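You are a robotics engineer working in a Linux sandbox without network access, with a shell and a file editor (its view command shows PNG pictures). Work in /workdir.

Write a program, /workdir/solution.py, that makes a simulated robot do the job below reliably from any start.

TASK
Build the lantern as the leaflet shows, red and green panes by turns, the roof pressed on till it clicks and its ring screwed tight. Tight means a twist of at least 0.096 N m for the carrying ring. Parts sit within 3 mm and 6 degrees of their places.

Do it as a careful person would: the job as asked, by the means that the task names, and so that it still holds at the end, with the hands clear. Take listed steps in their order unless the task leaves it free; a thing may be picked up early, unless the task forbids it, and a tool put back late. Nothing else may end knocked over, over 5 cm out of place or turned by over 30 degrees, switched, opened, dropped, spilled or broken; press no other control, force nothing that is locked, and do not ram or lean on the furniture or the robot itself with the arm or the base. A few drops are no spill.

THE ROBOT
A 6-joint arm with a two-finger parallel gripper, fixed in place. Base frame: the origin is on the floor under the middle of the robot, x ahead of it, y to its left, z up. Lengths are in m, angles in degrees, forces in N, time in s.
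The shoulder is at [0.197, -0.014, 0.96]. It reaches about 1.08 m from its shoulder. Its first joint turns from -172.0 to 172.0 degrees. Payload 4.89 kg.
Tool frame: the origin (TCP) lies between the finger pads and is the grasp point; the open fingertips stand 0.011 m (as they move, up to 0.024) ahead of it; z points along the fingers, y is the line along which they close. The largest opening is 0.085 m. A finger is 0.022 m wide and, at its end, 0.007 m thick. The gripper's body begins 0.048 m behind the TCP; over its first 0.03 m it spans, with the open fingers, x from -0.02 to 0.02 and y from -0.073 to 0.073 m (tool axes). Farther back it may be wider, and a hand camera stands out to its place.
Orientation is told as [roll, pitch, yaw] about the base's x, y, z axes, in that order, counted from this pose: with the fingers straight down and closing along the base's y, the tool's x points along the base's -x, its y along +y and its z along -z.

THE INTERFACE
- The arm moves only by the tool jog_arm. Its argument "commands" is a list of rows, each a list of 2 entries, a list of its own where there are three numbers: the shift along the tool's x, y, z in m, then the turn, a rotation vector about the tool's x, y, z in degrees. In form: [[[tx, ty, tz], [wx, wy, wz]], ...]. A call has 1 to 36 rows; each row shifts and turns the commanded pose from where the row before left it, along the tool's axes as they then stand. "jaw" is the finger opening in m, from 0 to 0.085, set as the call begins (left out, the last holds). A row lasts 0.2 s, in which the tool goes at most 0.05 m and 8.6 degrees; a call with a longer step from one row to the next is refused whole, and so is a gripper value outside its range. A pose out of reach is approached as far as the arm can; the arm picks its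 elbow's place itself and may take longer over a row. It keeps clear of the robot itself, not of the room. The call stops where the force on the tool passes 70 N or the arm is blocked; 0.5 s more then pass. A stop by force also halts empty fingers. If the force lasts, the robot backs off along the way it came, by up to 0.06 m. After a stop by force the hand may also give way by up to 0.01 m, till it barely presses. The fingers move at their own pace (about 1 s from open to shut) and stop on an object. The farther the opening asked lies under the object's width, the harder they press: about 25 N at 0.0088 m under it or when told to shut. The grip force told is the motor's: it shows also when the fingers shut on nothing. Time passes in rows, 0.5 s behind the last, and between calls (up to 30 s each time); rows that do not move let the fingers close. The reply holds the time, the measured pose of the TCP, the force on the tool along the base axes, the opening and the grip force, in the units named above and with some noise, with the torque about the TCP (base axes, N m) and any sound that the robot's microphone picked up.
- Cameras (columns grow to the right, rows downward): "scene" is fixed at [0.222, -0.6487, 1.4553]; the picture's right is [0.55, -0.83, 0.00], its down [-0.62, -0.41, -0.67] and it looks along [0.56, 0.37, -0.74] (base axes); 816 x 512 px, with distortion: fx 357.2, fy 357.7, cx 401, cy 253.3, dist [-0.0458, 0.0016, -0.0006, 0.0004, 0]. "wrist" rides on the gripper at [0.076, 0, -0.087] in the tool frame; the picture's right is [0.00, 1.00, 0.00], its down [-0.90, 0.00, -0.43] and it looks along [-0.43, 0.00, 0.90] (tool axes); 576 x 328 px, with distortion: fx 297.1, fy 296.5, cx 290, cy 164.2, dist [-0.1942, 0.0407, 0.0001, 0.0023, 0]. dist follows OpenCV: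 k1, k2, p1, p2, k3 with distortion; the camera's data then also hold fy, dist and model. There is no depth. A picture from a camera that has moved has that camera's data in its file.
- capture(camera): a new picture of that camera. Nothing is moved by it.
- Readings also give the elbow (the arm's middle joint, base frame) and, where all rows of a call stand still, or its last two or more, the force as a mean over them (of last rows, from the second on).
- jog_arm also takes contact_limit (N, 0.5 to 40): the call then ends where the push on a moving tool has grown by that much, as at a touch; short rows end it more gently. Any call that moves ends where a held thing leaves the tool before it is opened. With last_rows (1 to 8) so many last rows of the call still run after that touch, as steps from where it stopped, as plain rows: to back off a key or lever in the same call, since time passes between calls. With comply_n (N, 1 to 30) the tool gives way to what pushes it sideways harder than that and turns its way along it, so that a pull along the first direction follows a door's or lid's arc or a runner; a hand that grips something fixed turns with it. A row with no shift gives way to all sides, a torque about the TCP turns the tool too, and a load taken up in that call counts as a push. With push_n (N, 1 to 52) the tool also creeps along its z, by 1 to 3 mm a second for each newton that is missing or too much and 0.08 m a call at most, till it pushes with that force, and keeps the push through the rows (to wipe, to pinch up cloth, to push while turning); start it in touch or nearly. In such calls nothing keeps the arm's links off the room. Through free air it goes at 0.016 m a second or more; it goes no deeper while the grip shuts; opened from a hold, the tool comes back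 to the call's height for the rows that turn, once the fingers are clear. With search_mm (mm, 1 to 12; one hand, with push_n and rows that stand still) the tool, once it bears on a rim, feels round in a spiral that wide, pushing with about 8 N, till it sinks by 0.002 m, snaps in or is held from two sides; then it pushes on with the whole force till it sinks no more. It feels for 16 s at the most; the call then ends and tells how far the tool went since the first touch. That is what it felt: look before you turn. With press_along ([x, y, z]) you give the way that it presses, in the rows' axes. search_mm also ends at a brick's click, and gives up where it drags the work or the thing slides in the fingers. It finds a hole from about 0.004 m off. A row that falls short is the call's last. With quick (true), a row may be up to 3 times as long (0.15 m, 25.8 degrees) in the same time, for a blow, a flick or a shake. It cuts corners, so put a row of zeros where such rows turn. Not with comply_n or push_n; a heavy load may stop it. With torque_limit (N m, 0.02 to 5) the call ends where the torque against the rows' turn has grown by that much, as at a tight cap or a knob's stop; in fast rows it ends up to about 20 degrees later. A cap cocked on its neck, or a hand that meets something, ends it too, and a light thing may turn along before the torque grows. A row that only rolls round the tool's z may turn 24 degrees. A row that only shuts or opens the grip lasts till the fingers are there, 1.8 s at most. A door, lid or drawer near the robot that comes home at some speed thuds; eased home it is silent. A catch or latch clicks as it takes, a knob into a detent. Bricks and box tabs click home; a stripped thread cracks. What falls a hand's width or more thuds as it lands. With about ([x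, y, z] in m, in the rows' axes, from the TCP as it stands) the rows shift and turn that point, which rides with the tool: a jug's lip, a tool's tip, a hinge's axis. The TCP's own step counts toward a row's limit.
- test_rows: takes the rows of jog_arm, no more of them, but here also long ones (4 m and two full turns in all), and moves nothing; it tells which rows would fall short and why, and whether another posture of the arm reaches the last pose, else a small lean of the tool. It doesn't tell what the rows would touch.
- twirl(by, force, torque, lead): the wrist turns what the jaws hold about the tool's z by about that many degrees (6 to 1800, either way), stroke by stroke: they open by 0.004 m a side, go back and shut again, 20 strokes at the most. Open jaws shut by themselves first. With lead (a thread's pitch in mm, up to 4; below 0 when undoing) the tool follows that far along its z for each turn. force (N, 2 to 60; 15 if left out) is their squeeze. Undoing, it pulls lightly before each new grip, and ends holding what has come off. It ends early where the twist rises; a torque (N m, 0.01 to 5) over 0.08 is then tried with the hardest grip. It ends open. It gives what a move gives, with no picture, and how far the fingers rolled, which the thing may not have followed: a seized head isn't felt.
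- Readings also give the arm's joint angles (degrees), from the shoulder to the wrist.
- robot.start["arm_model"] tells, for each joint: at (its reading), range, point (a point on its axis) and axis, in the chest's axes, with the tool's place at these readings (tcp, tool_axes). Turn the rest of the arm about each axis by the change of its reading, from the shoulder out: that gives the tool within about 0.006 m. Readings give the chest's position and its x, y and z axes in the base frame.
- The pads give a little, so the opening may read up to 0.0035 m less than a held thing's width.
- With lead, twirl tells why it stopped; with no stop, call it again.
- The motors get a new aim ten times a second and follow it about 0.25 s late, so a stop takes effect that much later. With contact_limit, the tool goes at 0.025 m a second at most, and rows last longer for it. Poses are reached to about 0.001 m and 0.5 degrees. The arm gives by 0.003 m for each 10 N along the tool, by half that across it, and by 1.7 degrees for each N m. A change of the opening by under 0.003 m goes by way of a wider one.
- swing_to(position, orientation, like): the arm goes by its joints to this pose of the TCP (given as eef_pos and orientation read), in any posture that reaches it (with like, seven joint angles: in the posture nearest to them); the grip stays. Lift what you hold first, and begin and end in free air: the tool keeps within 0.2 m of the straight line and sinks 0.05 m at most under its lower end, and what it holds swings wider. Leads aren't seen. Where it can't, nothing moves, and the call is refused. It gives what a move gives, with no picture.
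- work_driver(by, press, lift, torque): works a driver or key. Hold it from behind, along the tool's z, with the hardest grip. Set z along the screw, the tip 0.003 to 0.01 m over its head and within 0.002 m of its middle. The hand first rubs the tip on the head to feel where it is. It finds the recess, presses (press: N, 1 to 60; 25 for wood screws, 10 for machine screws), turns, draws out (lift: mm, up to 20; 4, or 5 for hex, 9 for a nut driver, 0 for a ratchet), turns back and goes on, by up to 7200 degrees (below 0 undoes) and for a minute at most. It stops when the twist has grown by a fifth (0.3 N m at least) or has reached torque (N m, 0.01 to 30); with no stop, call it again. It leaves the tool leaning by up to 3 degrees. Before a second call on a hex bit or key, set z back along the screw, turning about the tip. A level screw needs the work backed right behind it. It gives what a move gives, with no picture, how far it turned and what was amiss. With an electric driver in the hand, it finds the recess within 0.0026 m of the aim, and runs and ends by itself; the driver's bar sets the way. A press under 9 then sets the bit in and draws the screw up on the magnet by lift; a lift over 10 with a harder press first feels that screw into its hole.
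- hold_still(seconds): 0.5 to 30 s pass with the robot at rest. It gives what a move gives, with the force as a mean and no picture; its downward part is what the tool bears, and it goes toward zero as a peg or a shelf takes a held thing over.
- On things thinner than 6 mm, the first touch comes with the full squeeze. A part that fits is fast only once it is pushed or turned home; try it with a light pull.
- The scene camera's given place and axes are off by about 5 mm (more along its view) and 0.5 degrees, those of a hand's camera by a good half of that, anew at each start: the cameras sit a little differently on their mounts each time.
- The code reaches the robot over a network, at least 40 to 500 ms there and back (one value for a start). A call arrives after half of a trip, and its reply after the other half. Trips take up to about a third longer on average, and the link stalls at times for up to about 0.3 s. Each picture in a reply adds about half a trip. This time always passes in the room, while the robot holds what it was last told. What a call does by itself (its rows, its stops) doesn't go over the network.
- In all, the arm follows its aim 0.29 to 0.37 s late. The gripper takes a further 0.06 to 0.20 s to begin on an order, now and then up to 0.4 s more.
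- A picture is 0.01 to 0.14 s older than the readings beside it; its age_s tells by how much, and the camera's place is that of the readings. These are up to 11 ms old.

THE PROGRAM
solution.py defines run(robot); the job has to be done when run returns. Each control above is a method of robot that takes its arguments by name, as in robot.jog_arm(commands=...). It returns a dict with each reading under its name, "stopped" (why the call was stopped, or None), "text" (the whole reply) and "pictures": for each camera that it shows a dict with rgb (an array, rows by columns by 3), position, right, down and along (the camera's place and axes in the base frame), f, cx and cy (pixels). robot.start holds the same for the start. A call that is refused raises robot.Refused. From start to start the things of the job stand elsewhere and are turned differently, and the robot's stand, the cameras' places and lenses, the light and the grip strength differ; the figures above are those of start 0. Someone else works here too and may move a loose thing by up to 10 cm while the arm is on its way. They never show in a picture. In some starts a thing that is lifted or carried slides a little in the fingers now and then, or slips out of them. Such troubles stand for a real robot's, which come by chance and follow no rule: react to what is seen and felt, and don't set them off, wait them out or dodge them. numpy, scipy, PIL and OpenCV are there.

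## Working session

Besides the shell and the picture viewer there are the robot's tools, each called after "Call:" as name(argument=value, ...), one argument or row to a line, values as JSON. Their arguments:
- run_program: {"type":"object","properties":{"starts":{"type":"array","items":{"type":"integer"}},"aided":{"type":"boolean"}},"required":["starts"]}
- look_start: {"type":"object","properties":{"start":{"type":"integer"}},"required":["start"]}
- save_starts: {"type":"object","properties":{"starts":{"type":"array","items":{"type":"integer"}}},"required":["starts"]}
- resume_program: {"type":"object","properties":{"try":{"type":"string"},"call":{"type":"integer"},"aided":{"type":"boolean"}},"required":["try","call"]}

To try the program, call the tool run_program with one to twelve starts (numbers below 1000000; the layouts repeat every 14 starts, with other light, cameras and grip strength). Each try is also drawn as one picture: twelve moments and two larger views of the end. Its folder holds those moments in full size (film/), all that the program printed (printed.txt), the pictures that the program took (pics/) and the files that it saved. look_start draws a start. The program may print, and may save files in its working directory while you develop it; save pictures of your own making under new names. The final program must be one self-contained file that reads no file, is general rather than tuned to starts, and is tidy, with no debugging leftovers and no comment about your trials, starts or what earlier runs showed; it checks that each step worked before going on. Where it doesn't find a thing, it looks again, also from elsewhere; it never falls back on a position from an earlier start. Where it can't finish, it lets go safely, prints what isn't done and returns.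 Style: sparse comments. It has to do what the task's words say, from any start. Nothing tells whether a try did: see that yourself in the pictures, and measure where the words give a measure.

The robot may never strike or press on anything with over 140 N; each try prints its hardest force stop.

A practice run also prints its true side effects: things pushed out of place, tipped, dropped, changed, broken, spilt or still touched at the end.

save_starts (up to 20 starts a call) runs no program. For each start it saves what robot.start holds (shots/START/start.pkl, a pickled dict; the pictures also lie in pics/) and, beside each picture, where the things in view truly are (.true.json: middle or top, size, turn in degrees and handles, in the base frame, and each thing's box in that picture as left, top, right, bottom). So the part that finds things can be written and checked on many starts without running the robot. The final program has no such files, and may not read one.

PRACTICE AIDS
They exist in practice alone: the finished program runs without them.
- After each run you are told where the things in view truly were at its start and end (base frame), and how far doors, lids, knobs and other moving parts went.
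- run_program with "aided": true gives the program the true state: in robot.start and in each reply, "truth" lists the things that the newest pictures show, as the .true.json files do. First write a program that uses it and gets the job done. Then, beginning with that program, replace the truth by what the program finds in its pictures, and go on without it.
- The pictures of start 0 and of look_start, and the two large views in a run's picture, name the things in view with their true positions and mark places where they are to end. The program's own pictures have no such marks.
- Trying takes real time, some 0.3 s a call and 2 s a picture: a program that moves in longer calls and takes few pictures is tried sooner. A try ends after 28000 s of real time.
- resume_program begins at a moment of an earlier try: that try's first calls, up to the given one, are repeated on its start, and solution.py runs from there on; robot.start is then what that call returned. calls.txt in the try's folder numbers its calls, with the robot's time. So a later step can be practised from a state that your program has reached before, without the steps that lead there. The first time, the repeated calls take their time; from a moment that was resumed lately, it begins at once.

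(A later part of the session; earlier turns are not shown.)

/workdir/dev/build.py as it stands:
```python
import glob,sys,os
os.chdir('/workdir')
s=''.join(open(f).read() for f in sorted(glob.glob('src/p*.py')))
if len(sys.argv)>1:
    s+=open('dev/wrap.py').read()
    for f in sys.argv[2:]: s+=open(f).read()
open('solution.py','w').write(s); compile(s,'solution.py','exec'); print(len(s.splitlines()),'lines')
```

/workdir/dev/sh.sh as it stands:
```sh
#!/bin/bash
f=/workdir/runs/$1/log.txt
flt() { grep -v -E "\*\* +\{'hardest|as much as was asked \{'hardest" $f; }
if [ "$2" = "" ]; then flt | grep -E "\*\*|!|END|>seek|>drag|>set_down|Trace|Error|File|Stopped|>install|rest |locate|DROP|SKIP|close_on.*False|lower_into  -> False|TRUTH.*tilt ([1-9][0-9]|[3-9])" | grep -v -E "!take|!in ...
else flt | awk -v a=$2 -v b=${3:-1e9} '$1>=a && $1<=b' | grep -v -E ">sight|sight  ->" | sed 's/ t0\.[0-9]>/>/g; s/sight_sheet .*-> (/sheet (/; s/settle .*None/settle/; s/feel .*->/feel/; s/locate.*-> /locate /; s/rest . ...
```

```bash
cd /workdir && ls runs | tail -30; python3 dev/dsum.py 026; cat dev/sn.py dev/snaps.sh
```

```text
024_start31
024_start33
024_start34
024_start35
024_start37
024_start39
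024_start40
024_start41
025_start42
025_start43
025_start44
025_start45
025_start46
025_start47
025_start48
025_start49
025_start50
025_start51
025_start52
025_start53
026_start56
026_start57
026_start60
026_start62
026_start63
026_start64
026_start65
026_start66
026_start68
026_start69
56 62.6 cup rise823 slip T:can759/80 unseen L.51 miss L.56 miss L.51 miss L.51 miss L.54 miss L.52 FAIL could not fit the candle cup
56 482.0 red rise789 T:red783/37 T:gre779/7 miss L.68 set T:red741/90 L.74 set slip T:red741/90 L.77 set T:red741/90 unseen L.58 set T:red741/90 miss L.82 set slip FAIL could not fit the red pane
56 1155.0 green near874 T:gre788/0 noin T:gre931/5 noin T:gre940/7 noin T:gre942/6 noin T:gre953/6 noin T:gre958/7 noin noin T:gre960/6 FAIL the green pane doesn't go in
56 1536.4 band rise862 T:pie758/90 miss L.82 miss L.81 miss L.71 set DONE 
57 433.7 green rise828 T:gre783/25 miss L.44 set DONE 
57 1022.8 band rise872 T:pie745/105 unseen L.33 L.30 miss T:pie747/92 L.28 L.45 FAIL there is no way to grip the 
62 603.9 red rise833 T:red745/97 unseen L.60 set T:red741/90 L.79 set unseen L.06 L.11 L.02 L.00 L.02 L.09 L.04 L.00 L.00 FAIL could not find the red pane
62 1284.0 green rise825 T:gre758/90 miss L.79 set T:gre741/90 L.75 set T:gre3/87 unseen L.00 L.00 L.14 L.00 L.03 L.00 L.03 L.00 L.00 FAIL could not find the green pan
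62 2029.2 band rise801 T:pie758/90 miss L.73 miss L.79 miss T:pie758/90 L.73 set DONE 
63 186.5 red rise862 T:red778/45 T:gre779/7 miss L.66 set DONE 
63 536.8 band rise801 T:pie758/90 miss T:pie758/90 L.57 miss T:pie758/90 L.49 T:pie761/98 L.60 set T:pie758/90 T:pie880/180 DONE 
63 793.3 band rise833 T:pie758/90 T:pie758/90 miss L.60 DONE 
63 965.7 band near875 T:pie752/122 L.22 L.44 miss L.46 miss L.52 miss L.43 miss L.39 miss L.50 miss T:pie758/90 L.43 miss L.41 FAIL could not fit the pierced ba
63 1554.0 FAIL without drop band there is no way to grip the pierced band
63 1554.0 FAIL without drop band there is no way to grip the pierced band
63 1641.9 ring rise855 unseen L.52 set slip unseen L.41 L.44 set DONE 
65 236.6 red rise866 T:red782/39 T:gre779/7 miss L.59 set DONE 
65 536.0 green rise814 T:gre752/89 unseen L.65 set FAIL there is no room to set the 
65 632.5 green rise851 T:gre766/90 miss L.77 set DONE 
65 748.2 band rise827 T:pie758/90 miss T:pie758/90 L.60 set T:pie741/90 L.88 set slip L.71 DONE 
66 454.1 green rise844 T:gre759/89 unseen L.80 miss L.78 set T:gre741/90 L.78 set DONE 
66 681.9 green rise872 T:gre758/90 unseen L.84 miss T:gre754/90 L.64 set FAIL there is no room to set the 
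68 77.2 cup rise779 T:can765/0 slip T:can759/80 unseen L.49 set DONE 
68 791.5 band near873 T:pie762/3 T:pie758/90 L.29 L.78 set T:pie741/90 L.77 set slip T:pie741/90 L.86 set T:pie882/180 DONE 
68 1209.1 band rise841 T:pie758/90 miss T:pie758/90 L.49 miss L.83 miss T:pie758/90 L.67 set slip T:pie758/90 L.73 set DONE 
68 1665.8 ring rise799 slip L.40 set L.48 set slip L.34 L.16 set DONE 
69 208.8 red near875 T:red779/6 T:red753/91 T:gre779/6 L.67 set FAIL there is no room to set the 
69 302.1 red rise863 T:red761/90 T:red751/90 miss L.62 set slip T:red751/98 T:gre779/6 L.57 set T:red741/90 L.74 set unseen L.00 L.00 L.22 L.00 L.27 L.33 FAIL there is no way to grip the 
69 878.3 green rise843 T:gre788/0 noin T:gre923/6 noin DONE 
69 1258.2 ring rise888 noin T:lan906/1 T:lan907/6 T:lan1043/5 T:lan1045/6 T:lan1044/5 T:lan1046/6 T:lan908/6 T:lan1045/6 T:lan1044/6 T:lan1044/6 T:lan1046/6 T:lan905 FAIL could not measure the base
[(('band', 'DONE'), 21), (('band', 'FAIL'), 2), (('cup', 'DONE'), 9), (('cup', 'FAIL'), 1), (('green', 'DONE'), 13), (('green', 'FAIL'), 4), (('red', 'DONE'), 17), (('red', 'FAIL'), 4), (('ring', 'DONE'), 9), (('ring', 'FAIL'), 1), (('roof', 'DONE'), 6), (('tea', 'DONE'), 9)]
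# sn.py out cols scale RUN:id[,id..] ...   montage of snaps
import sys,pickle,cv2,numpy as np
out,cols,sc=sys.argv[1],int(sys.argv[2]),float(sys.argv[3]); ims=[]
for a in sys.argv[4:]:
    r,ids=a.split(':')
    for i in ids.split(','):
        d=pickle.load(open(f'/workdir/runs/{r}/snap_{int(i):03d}_x.pkl','rb')); im=cv2.resize(d['rgb'][:,:,::-1].copy(),None,fx=sc,fy=sc,interpolation=cv2.INTER_CUBIC if sc>1 else cv2.INTER_AREA)
        cv2.putText(im,f'{r[:3]}s{r[9:]}:{i}',(3,14),0,.45,(0,255,255),1); ims.append(im)
while len(ims)%cols: ims.append(ims[0]*0)
cv2.imwrite('/workdir/v/'+out,np.vstack([np.hstack(ims[i:i+cols]) for i in range(0,len(ims),cols)]))
#!/bin/bash
grep " snap " /workdir/runs/$1/log.txt | awk -v a=$2 -v b=$3 '$1>=a && $1<=b {printf "%s%s", s, $NF; s=","}'
```

```bash
cd /workdir && python3 dev/build.py dev && df -h . | tail -1 && du -sh runs && nproc
```

```text
1784 lines
/dev/vda        252G  5.7G   76G   7% /
4.3G	runs
2
```

Call:
run_program(
  starts=[100,101,102,103,104,105,106,107,108,109,110,111],
)

```text
start 100: the program ran to its end; ended at 920 s after 486 calls; force stops 0; side effects: none; picture: runs/027_start100/film.png
truly, at the start (base frame, m): lantern base middle [0.99, -0.31, 0.795], turned 56.0 degrees; red glass pane middle [0.983, -0.035, 0.779], turned -45.0 degrees; red glass pane middle [0.955, -0.064, 0.779], turned -45.0 degrees; green glass pane middle [0.926, -0.092, 0.779], turned -45.0 degrees; red glass pane middle [0.898, -0.12, 0.779], turned -45.0 degrees; green glass pane middle [0.87, -0.149, 0.779], turned -45.0 degrees; green glass pane middle [0.841, -0.177, 0.779], turned -45.0 degrees; pierced band middle [0.601, -0.417, 0.762], turned -45.0 degrees; pierced band middle [0.573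, -0.445, 0.762], turned -45.0 degrees; pierced band middle [0.544, -0.474, 0.762], turned -45.0 degrees; pierced band middle [0.516, -0.502, 0.762], turned -45.0 degrees; pierced band middle [0.488, -0.53, 0.762], turned -45.0 degrees; pierced band middle [0.46, -0.559, 0.762], turned -45.0 degrees; candle cup middle [0.83, -0.519, 0.765], turned 117.0 degrees; tea light middle [0.833, -0.386, 0.748], turned -167.0 degrees; lantern roof middle [0.66, -0.639, 0.777], turned 98.0 degrees
truly, at the end (base frame, m): lantern base middle [0.803, -0.327, 0.795], turned 22.0 degrees; red glass pane middle [0.761, -0.293, 0.789], turned 52.0 degrees; green glass pane middle [0.754, -0.347, 0.789], turned -68.0 degrees; green glass pane middle [0.81, -0.273, 0.789], turned -8.0 degrees; pierced band middle [0.76, -0.294, 0.834], turned 52.0 degrees; pierced band middle [0.81, -0.273, 0.834], turned -8.0 degrees; lantern roof middle [0.803, -0.327, 0.879], turned 82.0 degrees; carrying ring middle [0.803, -0.326, 0.933], turned 148.0 degrees

start 101: the program ran to its end; ended at 884 s after 457 calls; force stops 0; side effects: none; picture: runs/027_start101/film.png
truly, at the start (base frame, m): lantern base middle [0.867, -0.318, 0.795], turned 122.0 degrees; red glass pane middle [1.018, 0.0, 0.779], turned -45.0 degrees; red glass pane middle [0.99, -0.028, 0.779], turned -45.0 degrees; green glass pane middle [0.962, -0.057, 0.779], turned -45.0 degrees; red glass pane middle [0.933, -0.085, 0.779], turned -45.0 degrees; green glass pane middle [0.905, -0.113, 0.779], turned -45.0 degrees; green glass pane middle [0.877, -0.141, 0.779], turned -45.0 degrees; pierced band middle [0.636, -0.382, 0.762], turned -45.0 degrees; pierced band middle [0.608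, -0.41, 0.762], turned -45.0 degrees; pierced band middle [0.58, -0.438, 0.762], turned -45.0 degrees; pierced band middle [0.552, -0.467, 0.762], turned -45.0 degrees; pierced band middle [0.523, -0.495, 0.762], turned -45.0 degrees; pierced band middle [0.495, -0.523, 0.762], turned -45.0 degrees; candle cup middle [1.119, -0.122, 0.765], turned 23.0 degrees; tea light middle [0.976, -0.178, 0.748], turned 123.0 degrees; lantern roof middle [0.729, -0.568, 0.777], turned -129.0 degrees
truly, at the end (base frame, m): lantern base middle [0.825, -0.294, 0.795], turned 59.0 degrees; red glass pane middle [0.799, -0.247, 0.789], turned 29.0 degrees; green glass pane middle [0.772, -0.294, 0.789], turned -91.0 degrees; green glass pane middle [0.852, -0.247, 0.789], turned -31.0 degrees; pierced band middle [0.799, -0.247, 0.834], turned 29.0 degrees; pierced band middle [0.772, -0.293, 0.834], turned -91.0 degrees; lantern roof middle [0.825, -0.294, 0.879], turned -121.0 degrees; carrying ring middle [0.825, -0.294, 0.933], turned -25.0 degrees; leaflet middle [1.15, -0.526, 0.873], turned -124.0 degrees

start 102: the program ran to its end; ended at 825 s after 346 calls; force stops 0; side effects: none; picture: runs/027_start102/film.png
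truly, at the start (base frame, m): lantern base middle [0.834, -0.338, 0.795], turned 50.0 degrees; red glass pane middle [0.877, 0.0, 0.779], turned -45.0 degrees; red glass pane middle [0.849, -0.028, 0.779], turned -45.0 degrees; green glass pane middle [0.82, -0.057, 0.779], turned -45.0 degrees; red glass pane middle [0.792, -0.085, 0.779], turned -45.0 degrees; green glass pane middle [0.764, -0.113, 0.779], turned -45.0 degrees; green glass pane middle [0.735, -0.141, 0.779], turned -45.0 degrees; pierced band middle [0.495, -0.382, 0.762], turned -45.0 degrees; pierced band middle [0.467, -0.41, 0.762], turned -45.0 degrees; pierced band middle [0.438, -0.438, 0.762], turned -45.0 degrees; pierced band middle [0.41, -0.467, 0.762], turned -45.0 degrees; pierced band middle [0.382, -0.495, 0.762], turned -45.0 degrees; pierced band middle [0.354, -0.523, 0.762], turned -45.0 degrees; candle cup middle [0.909, -0.077, 0.765], turned 53.0 degrees; tea light middle [0.508, -0.242, 0.748], turned -136.0 degrees; lantern roof middle [0.582, -0.639, 0.777], turned -68.0 degrees
truly, at the end (base frame, m): lantern base middle [0.803, -0.346, 0.795], turned 41.0 degrees; red glass pane middle [0.813, -0.398, 0.789], turned 11.0 degrees; red glass pane middle [0.752, -0.327, 0.789], turned -110.0 degrees; green glass pane middle [0.82, -0.057, 0.779], turned -45.0 degrees; red glass pane middle [0.844, -0.311, 0.789], turned -49.0 degrees; green glass pane middle [0.788, -0.303, 0.789], turned 20.0 degrees; green glass pane middle [0.793, -0.293, 0.789], turned 10.0 degrees; pierced band middle [0.495, -0.382, 0.762], turned -45.0 degrees; pierced band middle [0.467, -0.41, 0.762], turned -45.0 degrees; pierced band middle [0.438, -0.438, 0.762], turned -45.0 degrees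; candle cup middle [0.803, -0.346, 0.783], turned 18.0 degrees; tea light middle [0.803, -0.346, 0.809], turned -159.0 degrees; carrying ring middle [0.431, -0.673, 0.765], turned -23.0 degrees; leaflet middle [1.017, -0.566, 0.873], turned -135.0 degrees
Stopped: could not find the green pane. Not fitted: green pane, green pane, pierced band, pierced band, pierced band, pierced band, pierced band, pierced band, roof, carrying ring.

start 103: the program ran to its end; ended at 993 s after 484 calls; force stops 0; side effects: none; picture: runs/027_start103/film.png
truly, at the start (base frame, m): lantern base middle [0.874, -0.329, 0.795], turned 91.0 degrees; red glass pane middle [1.018, 0.071, 0.779], turned -45.0 degrees; red glass pane middle [0.99, 0.042, 0.779], turned -45.0 degrees; green glass pane middle [0.962, 0.014, 0.779], turned -45.0 degrees; red glass pane middle [0.933, -0.014, 0.779], turned -45.0 degrees; green glass pane middle [0.905, -0.042, 0.779], turned -45.0 degrees; green glass pane middle [0.877, -0.071, 0.779], turned -45.0 degrees; pierced band middle [0.636, -0.311, 0.762], turned -45.0 degrees; pierced band middle [0.608, -0.339, 0.762], turned -45.0 degrees; pierced band middle [0.58, -0.368, 0.762], turned -45.0 degrees; pierced band middle [0.552, -0.396, 0.762], turned -45.0 degrees; pierced band middle [0.523, -0.424, 0.762], turned -45.0 degrees; pierced band middle [0.495, -0.453, 0.762], turned -45.0 degrees; candle cup middle [0.796, -0.196, 0.765], turned -33.0 degrees; tea light middle [0.972, -0.116, 0.748], turned -51.0 degrees; lantern roof middle [0.735, -0.478, 0.777], turned 23.0 degrees
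truly, at the end (base frame, m): lantern base middle [0.812, -0.331, 0.795], turned 62.0 degrees; red glass pane middle [0.759, -0.333, 0.789], turned -87.0 degrees; red glass pane middle [0.837, -0.284, 0.789], turned -28.0 degrees; green glass pane middle [0.783, -0.286, 0.789], turned 32.0 degrees; pierced band middle [0.758, -0.334, 0.834], turned -88.0 degrees; pierced band middle [0.783, -0.286, 0.834], turned 33.0 degrees; pierced band middle [0.837, -0.283, 0.834], turned -28.0 degrees; lantern roof middle [0.812, -0.331, 0.879], turned 2.0 degrees; carrying ring middle [0.812, -0.331, 0.933], turned -32.0 degrees; leaflet middle [1.105, -0.521, 0.873], turned -133.0 degrees

start 104: the program ran to its end; ended at 945 s after 502 calls; force stops 0; side effects: none; picture: runs/027_start104/film.png
truly, at the start (base frame, m): lantern base middle [0.763, -0.296, 0.795], turned -38.0 degrees; red glass pane middle [0.948, 0.0, 0.779], turned -45.0 degrees; red glass pane middle [0.919, -0.028, 0.779], turned -45.0 degrees; green glass pane middle [0.891, -0.057, 0.779], turned -45.0 degrees; red glass pane middle [0.863, -0.085, 0.779], turned -45.0 degrees; green glass pane middle [0.834, -0.113, 0.779], turned -45.0 degrees; green glass pane middle [0.806, -0.141, 0.779], turned -45.0 degrees; pierced band middle [0.566, -0.382, 0.762], turned -45.0 degrees; pierced band middle [0.537, -0.41, 0.762], turned -45.0 degrees; pierced band middle [0.509, -0.438, 0.762], turned -45.0 degrees; pierced band middle [0.481, -0.467, 0.762], turned -45.0 degrees; pierced band middle [0.453, -0.495, 0.762], turned -45.0 degrees; pierced band middle [0.424, -0.523, 0.762], turned -45.0 degrees; candle cup middle [0.981, -0.288, 0.765], turned -101.0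 degrees; tea light middle [0.967, -0.182, 0.748], turned 154.0 degrees; lantern roof middle [0.618, -0.559, 0.777], turned 113.0 degrees
truly, at the end (base frame, m): lantern base middle [0.761, -0.295, 0.795], turned -37.0 degrees; red glass pane middle [0.719, -0.262, 0.789], turned 53.0 degrees; green glass pane middle [0.712, -0.316, 0.789], turned -67.0 degrees; green glass pane middle [0.768, -0.241, 0.789], turned -7.0 degrees; pierced band middle [0.719, -0.262, 0.834], turned 53.0 degrees; pierced band middle [0.768, -0.242, 0.834], turned -7.0 degrees; lantern roof middle [0.761, -0.295, 0.879], turned 143.0 degrees; carrying ring middle [0.761, -0.295, 0.933], turned -89.0 degrees; leaflet middle [0.968, -0.578, 0.873], turned -130.0 degrees

start 105: the program ran to its end; ended at 862 s after 438 calls; force stops 0; side effects: none; picture: runs/027_start105/film.png
truly, at the start (base frame, m): lantern base middle [0.764, -0.259, 0.795], turned -139.0 degrees; red glass pane middle [0.983, 0.035, 0.779], turned -45.0 degrees; red glass pane middle [0.955, 0.007, 0.779], turned -45.0 degrees; green glass pane middle [0.926, -0.021, 0.779], turned -45.0 degrees; red glass pane middle [0.898, -0.05, 0.779], turned -45.0 degrees; green glass pane middle [0.87, -0.078, 0.779], turned -45.0 degrees; green glass pane middle [0.841, -0.106, 0.779], turned -45.0 degrees; pierced band middle [0.601, -0.346, 0.762], turned -45.0 degrees; pierced band middle [0.573, -0.375, 0.762], turned -45.0 degrees; pierced band middle [0.544, -0.403, 0.762], turned -45.0 degrees; pierced band middle [0.516, -0.431, 0.762], turned -45.0 degrees; pierced band middle [0.488, -0.46, 0.762], turned -45.0 degrees; pierced band middle [0.46, -0.488, 0.762], turned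 -45.0 degrees; candle cup middle [0.92, -0.24, 0.765], turned -16.0 degrees; tea light middle [1.018, -0.277, 0.748], turned -19.0 degrees; lantern roof middle [0.726, -0.53, 0.777], turned 107.0 degrees
truly, at the end (base frame, m): lantern base middle [0.764, -0.259, 0.795], turned -139.0 degrees; red glass pane middle [0.713, -0.242, 0.789], turned -109.0 degrees; green glass pane middle [0.723, -0.294, 0.789], turned -49.0 degrees; pierced band middle [0.713, -0.243, 0.834], turned -109.0 degrees; pierced band middle [0.723, -0.294, 0.834], turned -49.0 degrees; lantern roof middle [0.764, -0.259, 0.879], turned 101.0 degrees; carrying ring middle [0.763, -0.259, 0.933], turned 156.0 degrees

start 106: the program ran to its end; ended at 1145 s after 589 calls; force stops 0; side effects: none; picture: runs/027_start106/film.png
truly, at the start (base frame, m): lantern base middle [0.758, -0.332, 0.795], turned -63.0 degrees; red glass pane middle [0.912, -0.035, 0.779], turned -45.0 degrees; red glass pane middle [0.884, -0.064, 0.779], turned -45.0 degrees; green glass pane middle [0.856, -0.092, 0.779], turned -45.0 degrees; red glass pane middle [0.827, -0.12, 0.779], turned -45.0 degrees; green glass pane middle [0.799, -0.148, 0.779], turned -45.0 degrees; green glass pane middle [0.771, -0.177, 0.779], turned -45.0 degrees; pierced band middle [0.53, -0.417, 0.762], turned -45.0 degrees; pierced band middle [0.502, -0.445, 0.762], turned -45.0 degrees; pierced band middle [0.474, -0.474, 0.762], turned -45.0 degrees; pierced band middle [0.445, -0.502, 0.762], turned -45.0 degrees; pierced band middle [0.417, -0.53, 0.762], turned -45.0 degrees; pierced band middle [0.389, -0.559, 0.762], turned -45.0 degrees; candle cup middle [0.914, -0.24, 0.765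], turned 131.0 degrees; tea light middle [0.682, -0.23, 0.748], turned 138.0 degrees; lantern roof middle [0.65, -0.507, 0.777], turned -71.0 degrees
truly, at the end (base frame, m): lantern base middle [0.758, -0.332, 0.795], turned -63.0 degrees; red glass pane middle [0.728, -0.376, 0.789], turned -33.0 degrees; green glass pane middle [0.705, -0.328, 0.789], turned -93.0 degrees; pierced band middle [0.704, -0.328, 0.834], turned -94.0 degrees; pierced band middle [0.728, -0.377, 0.834], turned -33.0 degrees; lantern roof middle [0.758, -0.332, 0.879], turned -63.0 degrees; carrying ring middle [0.758, -0.332, 0.933], turned -27.0 degrees; leaflet middle [0.91, -0.632, 0.873], turned -140.0 degrees

start 107: the program ran to its end; ended at 793 s after 463 calls; force stops 0; side effects: none; picture: runs/027_start107/film.png
truly, at the start (base frame, m): lantern base middle [0.748, -0.218, 0.795], turned 151.0 degrees; red glass pane middle [1.018, 0.071, 0.779], turned -45.0 degrees; red glass pane middle [0.99, 0.042, 0.779], turned -45.0 degrees; green glass pane middle [0.962, 0.014, 0.779], turned -45.0 degrees; red glass pane middle [0.933, -0.014, 0.779], turned -45.0 degrees; green glass pane middle [0.905, -0.042, 0.779], turned -45.0 degrees; green glass pane middle [0.877, -0.071, 0.779], turned -45.0 degrees; pierced band middle [0.636, -0.311, 0.762], turned -45.0 degrees; pierced band middle [0.608, -0.339, 0.762], turned -45.0 degrees; pierced band middle [0.58, -0.368, 0.762], turned -45.0 degrees; pierced band middle [0.552, -0.396, 0.762], turned -45.0 degrees; pierced band middle [0.523, -0.424, 0.762], turned -45.0 degrees; pierced band middle [0.495, -0.453, 0.762], turned -45.0 degrees; candle cup middle [0.896, -0.425, 0.765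], turned -104.0 degrees; tea light middle [0.911, -0.247, 0.748], turned 19.0 degrees; lantern roof middle [0.711, -0.488, 0.777], turned -150.0 degrees
truly, at the end (base frame, m): lantern base middle [0.748, -0.218, 0.795], turned 151.0 degrees; red glass pane middle [0.701, -0.192, 0.789], turned 61.0 degrees; green glass pane middle [0.747, -0.165, 0.789], turned 1.0 degrees; pierced band middle [0.701, -0.193, 0.834], turned 61.0 degrees; pierced band middle [0.747, -0.165, 0.834], turned 1.0 degrees; lantern roof middle [0.748, -0.218, 0.879], turned -149.0 degrees; carrying ring middle [0.748, -0.218, 0.933], turned -22.0 degrees

start 108: the program ran to its end; ended at 974 s after 525 calls; force stops 0; side effects: none; picture: runs/027_start108/film.png
truly, at the start (base frame, m): lantern base middle [0.618, -0.238, 0.795], turned -33.0 degrees; red glass pane middle [0.841, -0.035, 0.779], turned -45.0 degrees; red glass pane middle [0.813, -0.064, 0.779], turned -45.0 degrees; green glass pane middle [0.785, -0.092, 0.779], turned -45.0 degrees; red glass pane middle [0.757, -0.12, 0.779], turned -45.0 degrees; green glass pane middle [0.728, -0.148, 0.779], turned -45.0 degrees; green glass pane middle [0.7, -0.177, 0.779], turned -45.0 degrees; pierced band middle [0.46, -0.417, 0.762], turned -45.0 degrees; pierced band middle [0.431, -0.445, 0.762], turned -45.0 degrees; pierced band middle [0.403, -0.474, 0.762], turned -45.0 degrees; pierced band middle [0.375, -0.502, 0.762], turned -45.0 degrees; pierced band middle [0.346, -0.53, 0.762], turned -45.0 degrees; pierced band middle [0.318, -0.559, 0.762], turned -45.0 degrees; candle cup middle [0.883, -0.182, 0.765], turned 113.0 degrees; tea light middle [0.802, 0.014, 0.748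], turned -141.0 degrees; lantern roof middle [0.598, -0.537, 0.777], turned 167.0 degrees
truly, at the end (base frame, m): lantern base middle [0.601, -0.263, 0.795], turned -34.0 degrees; red glass pane middle [0.557, -0.233, 0.789], turned -123.0 degrees; red glass pane middle [0.649, -0.239, 0.789], turned -64.0 degrees; green glass pane middle [0.605, -0.209, 0.789], turned -3.0 degrees; pierced band middle [0.605, -0.209, 0.834], turned -4.0 degrees; pierced band middle [0.557, -0.233, 0.834], turned -124.0 degrees; lantern roof middle [0.601, -0.263, 0.879], turned 146.0 degrees; carrying ring middle [0.601, -0.263, 0.933], turned -37.0 degrees

start 109: the program ran to its end; ended at 1143 s after 618 calls; force stops 0; side effects: none; picture: runs/027_start109/film.png
truly, at the start (base frame, m): lantern base middle [0.807, -0.208, 0.795], turned 92.0 degrees; red glass pane middle [0.912, 0.106, 0.779], turned -45.0 degrees; red glass pane middle [0.884, 0.078, 0.779], turned -45.0 degrees; green glass pane middle [0.856, 0.049, 0.779], turned -45.0 degrees; red glass pane middle [0.827, 0.021, 0.779], turned -45.0 degrees; green glass pane middle [0.799, -0.007, 0.779], turned -45.0 degrees; green glass pane middle [0.771, -0.035, 0.779], turned -45.0 degrees; pierced band middle [0.53, -0.276, 0.762], turned -45.0 degrees; pierced band middle [0.502, -0.304, 0.762], turned -45.0 degrees; pierced band middle [0.474, -0.332, 0.762], turned -45.0 degrees; pierced band middle [0.445, -0.361, 0.762], turned -45.0 degrees; pierced band middle [0.417, -0.389, 0.762], turned -45.0 degrees; pierced band middle [0.389, -0.417, 0.762], turned -45.0 degrees; candle cup middle [0.659, -0.392, 0.765], turned -144.0 degrees; tea light middle [1.037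, 0.06, 0.748], turned 75.0 degrees; lantern roof middle [0.634, -0.598, 0.777], turned 60.0 degrees
truly, at the end (base frame, m): lantern base middle [0.87, -0.14, 0.795], turned 91.0 degrees; red glass pane middle [0.871, -0.194, 0.789], turned 1.0 degrees; red glass pane middle [0.822, -0.114, 0.789], turned 61.0 degrees; green glass pane middle [0.824, -0.168, 0.789], turned -59.0 degrees; pierced band middle [0.87, -0.194, 0.834], turned 1.0 degrees; pierced band middle [0.824, -0.168, 0.834], turned -59.0 degrees; lantern roof middle [0.87, -0.14, 0.879], turned 91.0 degrees; carrying ring middle [0.869, -0.14, 0.933], turned 165.0 degrees; leaflet middle [0.966, -0.384, 0.873], turned -132.0 degrees

start 110: the program ran to its end; ended at 810 s after 459 calls; force stops 0; side effects: none; picture: runs/027_start110/film.png
truly, at the start (base frame, m): lantern base middle [0.75, -0.146, 0.795], turned 3.0 degrees; red glass pane middle [1.018, 0.071, 0.779], turned -45.0 degrees; red glass pane middle [0.99, 0.042, 0.779], turned -45.0 degrees; green glass pane middle [0.962, 0.014, 0.779], turned -45.0 degrees; red glass pane middle [0.933, -0.014, 0.779], turned -45.0 degrees; green glass pane middle [0.905, -0.042, 0.779], turned -45.0 degrees; green glass pane middle [0.877, -0.071, 0.779], turned -45.0 degrees; pierced band middle [0.636, -0.311, 0.762], turned -45.0 degrees; pierced band middle [0.608, -0.339, 0.762], turned -45.0 degrees; pierced band middle [0.58, -0.368, 0.762], turned -45.0 degrees; pierced band middle [0.552, -0.396, 0.762], turned -45.0 degrees; pierced band middle [0.523, -0.424, 0.762], turned -45.0 degrees; pierced band middle [0.495, -0.453, 0.762], turned -45.0 degrees; candle cup middle [0.929, -0.266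, 0.765], turned 127.0 degrees; tea light middle [0.95, -0.158, 0.748], turned -144.0 degrees; lantern roof middle [0.693, -0.456, 0.777], turned 123.0 degrees
truly, at the end (base frame, m): lantern base middle [0.749, -0.146, 0.795], turned 3.0 degrees; red glass pane middle [0.725, -0.193, 0.789], turned -27.0 degrees; green glass pane middle [0.696, -0.149, 0.789], turned -87.0 degrees; pierced band middle [0.725, -0.194, 0.834], turned -27.0 degrees; pierced band middle [0.696, -0.149, 0.834], turned -87.0 degrees; lantern roof middle [0.749, -0.146, 0.879], turned 123.0 degrees; carrying ring middle [0.75, -0.146, 0.933], turned -24.0 degrees

start 111: the program ran to its end; ended at 766 s after 381 calls; force stops 0; side effects: none; picture: runs/027_start111/film.png
truly, at the start (base frame, m): lantern base middle [0.765, -0.3, 0.795], turned 117.0 degrees; red glass pane middle [0.912, 0.035, 0.779], turned -45.0 degrees; red glass pane middle [0.884, 0.007, 0.779], turned -45.0 degrees; green glass pane middle [0.856, -0.021, 0.779], turned -45.0 degrees; red glass pane middle [0.827, -0.05, 0.779], turned -45.0 degrees; green glass pane middle [0.799, -0.078, 0.779], turned -45.0 degrees; green glass pane middle [0.771, -0.106, 0.779], turned -45.0 degrees; pierced band middle [0.53, -0.346, 0.762], turned -45.0 degrees; pierced band middle [0.502, -0.375, 0.762], turned -45.0 degrees; pierced band middle [0.474, -0.403, 0.762], turned -45.0 degrees; pierced band middle [0.445, -0.431, 0.762], turned -45.0 degrees; pierced band middle [0.417, -0.46, 0.762], turned -45.0 degrees; pierced band middle [0.389, -0.488, 0.762], turned -45.0 degrees; candle cup middle [0.91, -0.163, 0.765], turned -86.0 degrees; tea light middle [1.013, 0.057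, 0.748], turned 161.0 degrees; lantern roof middle [0.582, -0.582, 0.777], turned 4.0 degrees
truly, at the end (base frame, m): lantern base middle [0.765, -0.3, 0.795], turned 116.0 degrees; red glass pane middle [0.74, -0.252, 0.789], turned 26.0 degrees; green glass pane middle [0.711, -0.296, 0.789], turned -94.0 degrees; green glass pane middle [0.794, -0.255, 0.789], turned -33.0 degrees; pierced band middle [0.741, -0.252, 0.834], turned 26.0 degrees; pierced band middle [0.795, -0.255, 0.834], turned -33.0 degrees; pierced band middle [0.711, -0.296, 0.834], turned -94.0 degrees; lantern roof middle [0.765, -0.3, 0.879], turned -3.0 degrees; carrying ring middle [0.765, -0.3, 0.933], turned 153.0 degrees; leaflet middle [0.942, -0.612, 0.873], turned -131.0 degrees
```

```bash
cd /workdir; python3 dev/dsum.py 027 all; N=40 dev/sh.sh 027_start102; for s in 100 101 103 104 105 106 107 108 109 110 111; do echo "== $s"; grep -E "slipped|left the tool|'pop'|thud|lower_into.*False|close_on.*False|>seek|!sight|>find" runs/027_start$s/log.txt | grep -v "^.*!\(take\|install\|deliver\|grip\|feel\|lower\|settle\)" | cut -c1-110 | sed 's/  */ /g' | head -12; done
```

```text
[]
 23 #16 >drag_base [ 801.83 -339.04]
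>cup@72 >tea@105 >red@133 >red@160 >red@195 >green@225 >green@256 
 288 #151 lower_into -> False 
 318 #165 lower_into -> False 
 363 #178 ** {'the tool went since the first touch': [0.0007, -0.0002, -0.0018]} <763.5 -384.0 925.6 y-50.2> w2.8
 367 #181 lower_into -> False 
 398 #195 lower_into -> False 
 451 #214 ** {'the tool went since the first touch': [0.0034, -0.0028, -0.0007]} <765.2 -383.3 924.6 y-48.5> w2.8
 453 #216 lower_into -> False 
 484 #230 lower_into -> False 
 516 #245 lower_into -> False 
 529 #250 **  7: the held thing left the tool {} <799.2 -347.9 957.0 y3.6 t3.9> w0.0
 552 #259 locate (0.03,<845.8 -377.0 763.6 y-266.1 t90.0>) 
 584 #268 locate (0.10,<765.6 -313.5 783.0 y19.9 t90.0>) 
 616 #284 locate (0.03,<565.0 -584.2 741.3 y22.5 t90.0>) 
 661 #292 locate (0.10,<815.4 -338.4 740.4 y22.4 t29.7>) 
 692 #308 locate (0.15,<591.3 -635.1 746.7 y-158.1 t90.0>) 
 739 #316 locate (0.05,<575.0 -636.0 774.0 y-64.2 t63.1>) 
 772 #332 locate (0.24,<783.6 -883.9 782.5 y45.4 t62.7>) 
 772 #336 locate (0.12,<821.9 -913.9 746.1 y42.6 t55.4>) 
 815 #344 locate (0.18,<787.5 -300.5 813.8 y-159.9 t24.0>) 
 815 #344 !find Trouble could not find the green pane
 815 #344 !recover Trouble could not find the green pane
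 824 #346 END real 896 s, cpu 121 mount [-0.71 -0.76 -4.62]
== 100
 85.4 #43 >seek_base 
== 101
 51.5 #26 >seek_base 
== 103
 75.5 #39 >seek_base 
 159.6 #86 !sight Lost it isn't where it stood
 159.6 #86 >find tea@<970.3 -114.4 740.2 y0.0 t0.0>
== 104
== 105
 631.7 #339 !sight Lost it isn't where it stood
 631.7 #339 >find roof@<725.1 -530.6 739.8 y-13.1 t0.0>
== 106
 373.3 #235 ** stopped in row 3: the held thing left the tool {} <446.1 -503.0 837.8 y-44.8 t0.3> w0.0
 443.5 #281 ** stopped in row 8: the held thing left the tool {} <417.4 -547.4 910.9 y-40.2 t0.1> w0.0
 444.9 #282 >find band@<417.6 -547.6 875.0 y-220.2 t0.1>
 484.2 #298 close_on (<391.5 -557.2 778.2 y44.9 t45.0>,71.00,53.00,False) -> False 
 484.2 #298 >find band@<410.2 -538.5 757.7 y-45.1 t90.0>
 529.8 #316 close_on (<392.6 -556.3 778.2 y44.8 t45.0>,71.00,53.00,False) -> False 
 529.8 #316 >find band@<411.4 -537.7 757.7 y-45.2 t90.0>
 575.6 #331 close_on (<408.7 -540.4 778.8 y-135.3 t40.0>,71.00,53.00,False) -> True 
 607.7 #347 close_on (<452.0 -656.0 776.1 y-59.3 t0.0>,16,2.90,True) -> False 
 607.7 #347 >find band@<452.0 -656.0 740.2 y-59.3 t0.0>
 642.4 #360 close_on (<484.8 -644.7 762.2 y30.6 t45.0>,71.00,53.00,False) -> True 
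 732.8 #412 ** stopped in row 8: the held thing left the tool {} <515.3 -564.9 978.0 y28.8 t0.3> w0.1
== 107
== 108
 361.4 #212 ** stopped in row 14: the held thing left the tool {'heard': 'thud'} <600.1 -284.6 909.4 y-58.7 
 362.8 #213 >find band@<600.1 -284.8 874.1 y-238.7 t0.1>
 405.8 #231 ** stopped in row 9: the held thing left the tool {} <541.4 -340.0 910.0 y-52.8 t0.1> w0.2
 407.4 #232 >find band@<541.3 -340.0 874.0 y-52.8 t0.1>
 679.0 #393 ** stopped in row 8: the held thing left the tool {} <421.8 -658.7 921.1 y-91.9 t0.3> w0.2
 682.8 #396 !sight Lost it isn't where it stood
 682.8 #396 >find ring@<421.0 -658.9 739.3 y88.1 t0.0>
 724.8 #412 close_on (<387.1 -690.7 762.7 y-127.0 t1.7>,53.00,35.00,False) -> True 
 740.1 #419 >find ring@<427.0 -652.3 750.4 y-233.5 t79.4>
 779.1 #433 close_on (<391.7 -674.6 761.9 y-132.6 t55.0>,53.00,35.00,False) -> True 
== 109
 67.7 #42 >seek_base 
 128.5 #77 ** stopped in row 5: the held thing left the tool {} <660.6 -394.7 932.3 y-33.2 t0.3> w0.1
 131.8 #80 !sight Lost it isn't where it stood
 131.8 #80 >find cup@<660.2 -392.5 740.3 y-33.1 t0.0>
 169.9 #95 close_on (<698.6 -313.3 763.4 y-240.7 t45.0>,61.60,43.60,False) -> True 
 192.4 #103 >find cup@<703.6 -302.2 762.3 y-266.6 t89.6>
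 231.0 #118 close_on (<698.2 -354.1 773.1 y-87.5 t40.6>,61.60,43.60,False) -> True 
 778.3 #452 ** stopped in row 8: the held thing left the tool {'heard': 'thud'} <464.8 -480.5 981.3 y-12.3 t
 781.9 #455 !sight Lost it isn't where it stood
 781.9 #455 >find ring@<464.0 -480.7 740.3 y-192.4 t0.0>
 954.0 #527 close_on (<444.6 -452.9 765.3 y-217.7 t50.2>,53.00,35.00,False) -> True 
== 110
== 111
```

```bash
cd /workdir && N=75 dev/sh.sh 027_start102 195 370; dev/snaps.sh 027_start102 195 370
```

```text
 195.4 #101 >install red,<-26.8 -46.5 18.0 y-30.0>,(0,180),110.00
 195.4 #101 >grip red@<877.1 0.1 747.6 y-224.9>
 199.1 #103 snap 25
 199.1 #103 sheet (<877.3 -0.5 747.6 y-224.9>,1.00) d[-0.6 0.25 0. ]
 200.7 #104 settle miss[ 0.06 0.04 -0.29]
 203.2 #105 feel False <877.3 -0.5 813.9 y-44.6> F[0. 0.5 0.4]
 203.2 #105 settle miss[-0.02 0.07 -0.49]
 205.3 #106 grip -> 2.70 
 205.3 #106 close_on (<877.3 -0.5 813.4 y-44.9>,16,2.90,True) -> True 
 207.0 #107 >deliver <-26.8 -46.5 18.0 y-30.0>,(0,180),92.00
 212.3 #109 snap 26
 212.3 #109 sheet (<812.0 -398.5 868.3 y-169.6>,1.00) d[-0.2 -0. 0.25]
 212.3 #109 refine <803.4 -345.5 739.6 y40.5> [0.82] d<-0.0 0.3 0.0 y-0.1>
 212.3 #109 base_stayed -> True 
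 212.3 #109 >lower_into <813.5 -398.4 757.6 y-169.3>,92.00
 213.8 #110 settle miss[ 0.07 -0.08 0.1 ]
 221.8 #112 feel True <814.2 -397.8 823.8 y10.4> F[ 0.9 -0.3 0.5]
 221.8 #112 lower_into -> True 
 221.8 #112 deliver -> True 
 223.5 #113 let_go -> None F[-0.31 0.02 0.06]
 225.2 #114 >install green,<26.8 46.5 18.0 y-210.0>,(0,180),110.00
 225.2 #114 >grip green@<735.8 -141.8 747.6 y-224.9>
 228.3 #116 snap 27
 228.3 #116 sheet (<736.0 -141.6 747.6 y-224.9>,1.00) d[-0. -0.25 0. ]
 233.9 #120 settle miss[-0.1 0.55 0.11]
 236.4 #121 feel False <736.5 -141.8 813.0 y-44.8> F[0.2 0.5 0.1]
 236.4 #121 settle miss[-0.5 0.15 0.41]
 238.3 #122 grip -> 2.60 
 238.3 #122 close_on (<736.0 -141.6 813.4 y-44.9>,16,2.90,True) -> True 
 240.0 #123 >deliver <26.8 46.5 18.0 y-210.0>,(0,180),92.00
 244.1 #125 snap 28
 244.1 #125 sheet (<793.4 -292.5 870.6 y-169.4>,1.00) d[0. 0. 0.25]
 244.1 #125 refine <803.5 -345.6 739.6 y40.6> [0.97] d<-0.0 0.1 0.0 y-0.1>
 244.1 #125 base_stayed -> True 
 244.1 #125 >lower_into <793.7 -293.0 757.6 y-169.3>,92.00
 245.7 #126 settle miss[-0.29 0.17 -0.3 ]
 253.5 #128 feel True <794.1 -293.1 823.3 y10.6> F[0.3 0.3 0. ]
 253.5 #128 lower_into -> True 
 253.5 #128 deliver -> True 
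 255.2 #129 let_go -> None F[-0.07 0.26 0.04]
 256.9 #130 >install green,<-53.6 0.0 18.0 y-90.0>,(0,180),110.00
 256.9 #130 >grip green@<764.2 -113.2 747.6 y-224.9>
 260.1 #132 snap 29
 260.1 #132 sheet (<764.2 -112.9 747.6 y-224.9>,1.00) d[ 0.2 -0.25 0. ]
 264.3 #135 settle miss[-0.24 -0.23 0.01]
 266.8 #136 feel False <764.1 -112.4 813.1 y-44.7> F[0.1 0. 0.4]
 266.8 #136 settle miss[ 0.16 -0.53 0.31]
 268.7 #137 grip -> 2.80 
 268.7 #137 close_on (<764.2 -112.9 813.4 y-44.9>,16,2.90,True) -> True 
 270.4 #138 >deliver <-53.6 0.0 18.0 y-90.0>,(0,180),92.00
 274.7 #140 snap 30
 274.7 #140 sheet (<760.0 -379.0 865.7 y-229.4>,0.94) d[ 3.4 -0. -3.5]
 274.7 #140 refine <803.6 -345.4 739.6 y40.7> [0.96] d<0.2 0.2 0.0 y0.0>
 274.7 #140 base_stayed -> True 
 274.7 #140 >lower_into <762.9 -380.7 757.6 y-229.3>,92.00
 284.2 #147 settle miss[ 0.53 -0.25 -0.2 ]
 285.6 #148 feel True <763.4 -381.6 927.1 y-49.4> F[ 0.7 -0.1 0.3]
 285.6 #149 snap 31
 285.6 #149 sheet (<760.2 -377.7 861.5 y-229.4>,0.90) d[3.4 0. 2.75]
 288.6 #151 grip -> 2.80 
 288.6 #151 lower_into -> False 
 288.6 #151 >measure_base 
 293.3 #153 snap 32
 299.2 #155 snap 33
 304.7 #157 snap 34
 304.7 #157 refine <803.8 -345.4 739.6 y40.7> [0.72 0.96 0.71] d<0.3 0.0 0.0 y0.0>
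 311.4 #159 snap 35
 311.4 #159 sheet (<764.9 -383.4 863.7 y-229.0>,0.94) d[-2.8 -0. -4.75]
 311.4 #159 refine <803.8 -345.5 739.6 y40.7> [0.96] d<-0.0 0.0 0.0 y0.0>
 311.4 #159 base_stayed -> True 
 311.4 #159 >lower_into <763.1 -380.4 757.6 y-229.3>,92.00
 312.9 #160 settle miss[-0.36 -0.05 -0.3 ]
 315.8 #162 feel True <765.1 -382.1 927.4 y-49.5> F[ 1. -0.9 0.7]
 315.8 #163 snap 36
 315.8 #163 sheet (<763.5 -380.2 858.5 y-229.5>,0.94) d[0.4 0. 1.5]
25,26,27,28,29,30,31,32,33,34,35,36,37,38,39,40,41
```

View /workdir/runs/027_start102/film.png

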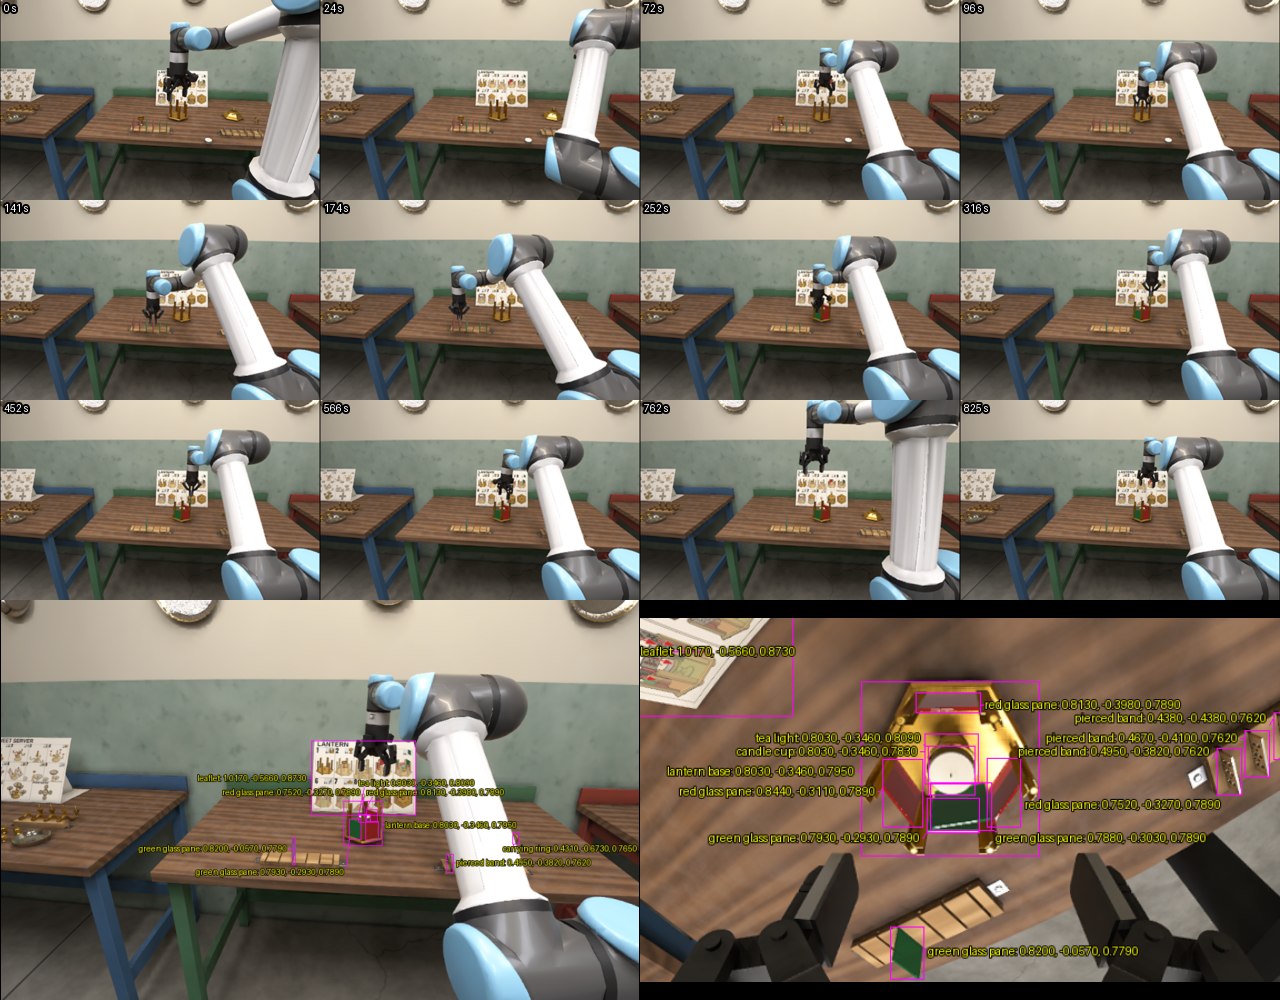

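```bash
cd /workdir && python3 dev/sn.py a.png 2 1.15 027_start102:28,30,31,36 && N=60 dev/sh.sh 027_start102 315 530 | grep -v -E "snap|refine|base_stayed|measure|settle|grip"
```

```text
 315.8 #162 feel True <765.1 -382.1 927.4 y-49.5> F[ 1. -0.9 0.7]
 315.8 #163 sheet (<763.5 -380.2 858.5 y-229.5>,0.94) d[0.4 0. 1.5]
 318.8 #165 lower_into -> False 
 341.1 #173 sheet (<763.0 -380.7 867.0 y-229.2>,0.95) d[-1. 0. -2.25]
 341.1 #173 >lower_into <761.7 -381.4 757.6 y-229.4>,92.00
 345.6 #176 feel True <762.9 -383.7 927.4 y-49.7> F[ 0. -0.3 0.3]
 345.6 #177 sheet (<763.5 -384.2 849.1 y-229.7>,1.00) d[-3.4 -0. -7.25]
 363.5 #178 ** {'the tool went since the first touch': [0.0007, -0.0002, -0.0018]} <763.5 -384.0 925.6 y-50.2> w2.8
 364.9 #179 feel True <763.5 -384.1 925.6 y-49.4> F[0.1 0.9 1.1]
 367.9 #181 lower_into -> False 
 390.2 #189 sheet (<762.4 -379.4 870.7 y-229.3>,1.00) d[0.2 0. 2.5]
 390.2 #189 >lower_into <764.1 -379.5 757.6 y-229.4>,92.00
 395.1 #192 feel True <763.9 -379.3 928.3 y-49.3> F[0.4 0.3 0. ]
 395.1 #193 sheet (<762.2 -377.3 855.2 y-229.3>,1.00) d[2.6 0. 2.75]
 398.1 #195 lower_into -> False 
 420.5 #203 sheet (<762.7 -380.9 870.4 y-229.7>,1.00) d[-0.2 0. -0.25]
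 420.5 #203 >lower_into <761.6 -378.8 757.6 y-229.5>,92.00
 433.3 #212 feel True <762.0 -380.5 925.4 y-49.2> F[-0.2 -0.4 0.1]
 433.3 #213 sheet (<761.5 -379.6 851.2 y-229.2>,1.00) d[-0.4 -0. -0.25]
 451.1 #214 ** {'the tool went since the first touch': [0.0034, -0.0028, -0.0007]} <765.2 -383.3 924.6 y-48.5> w2.8
 453.9 #216 lower_into -> False 
```

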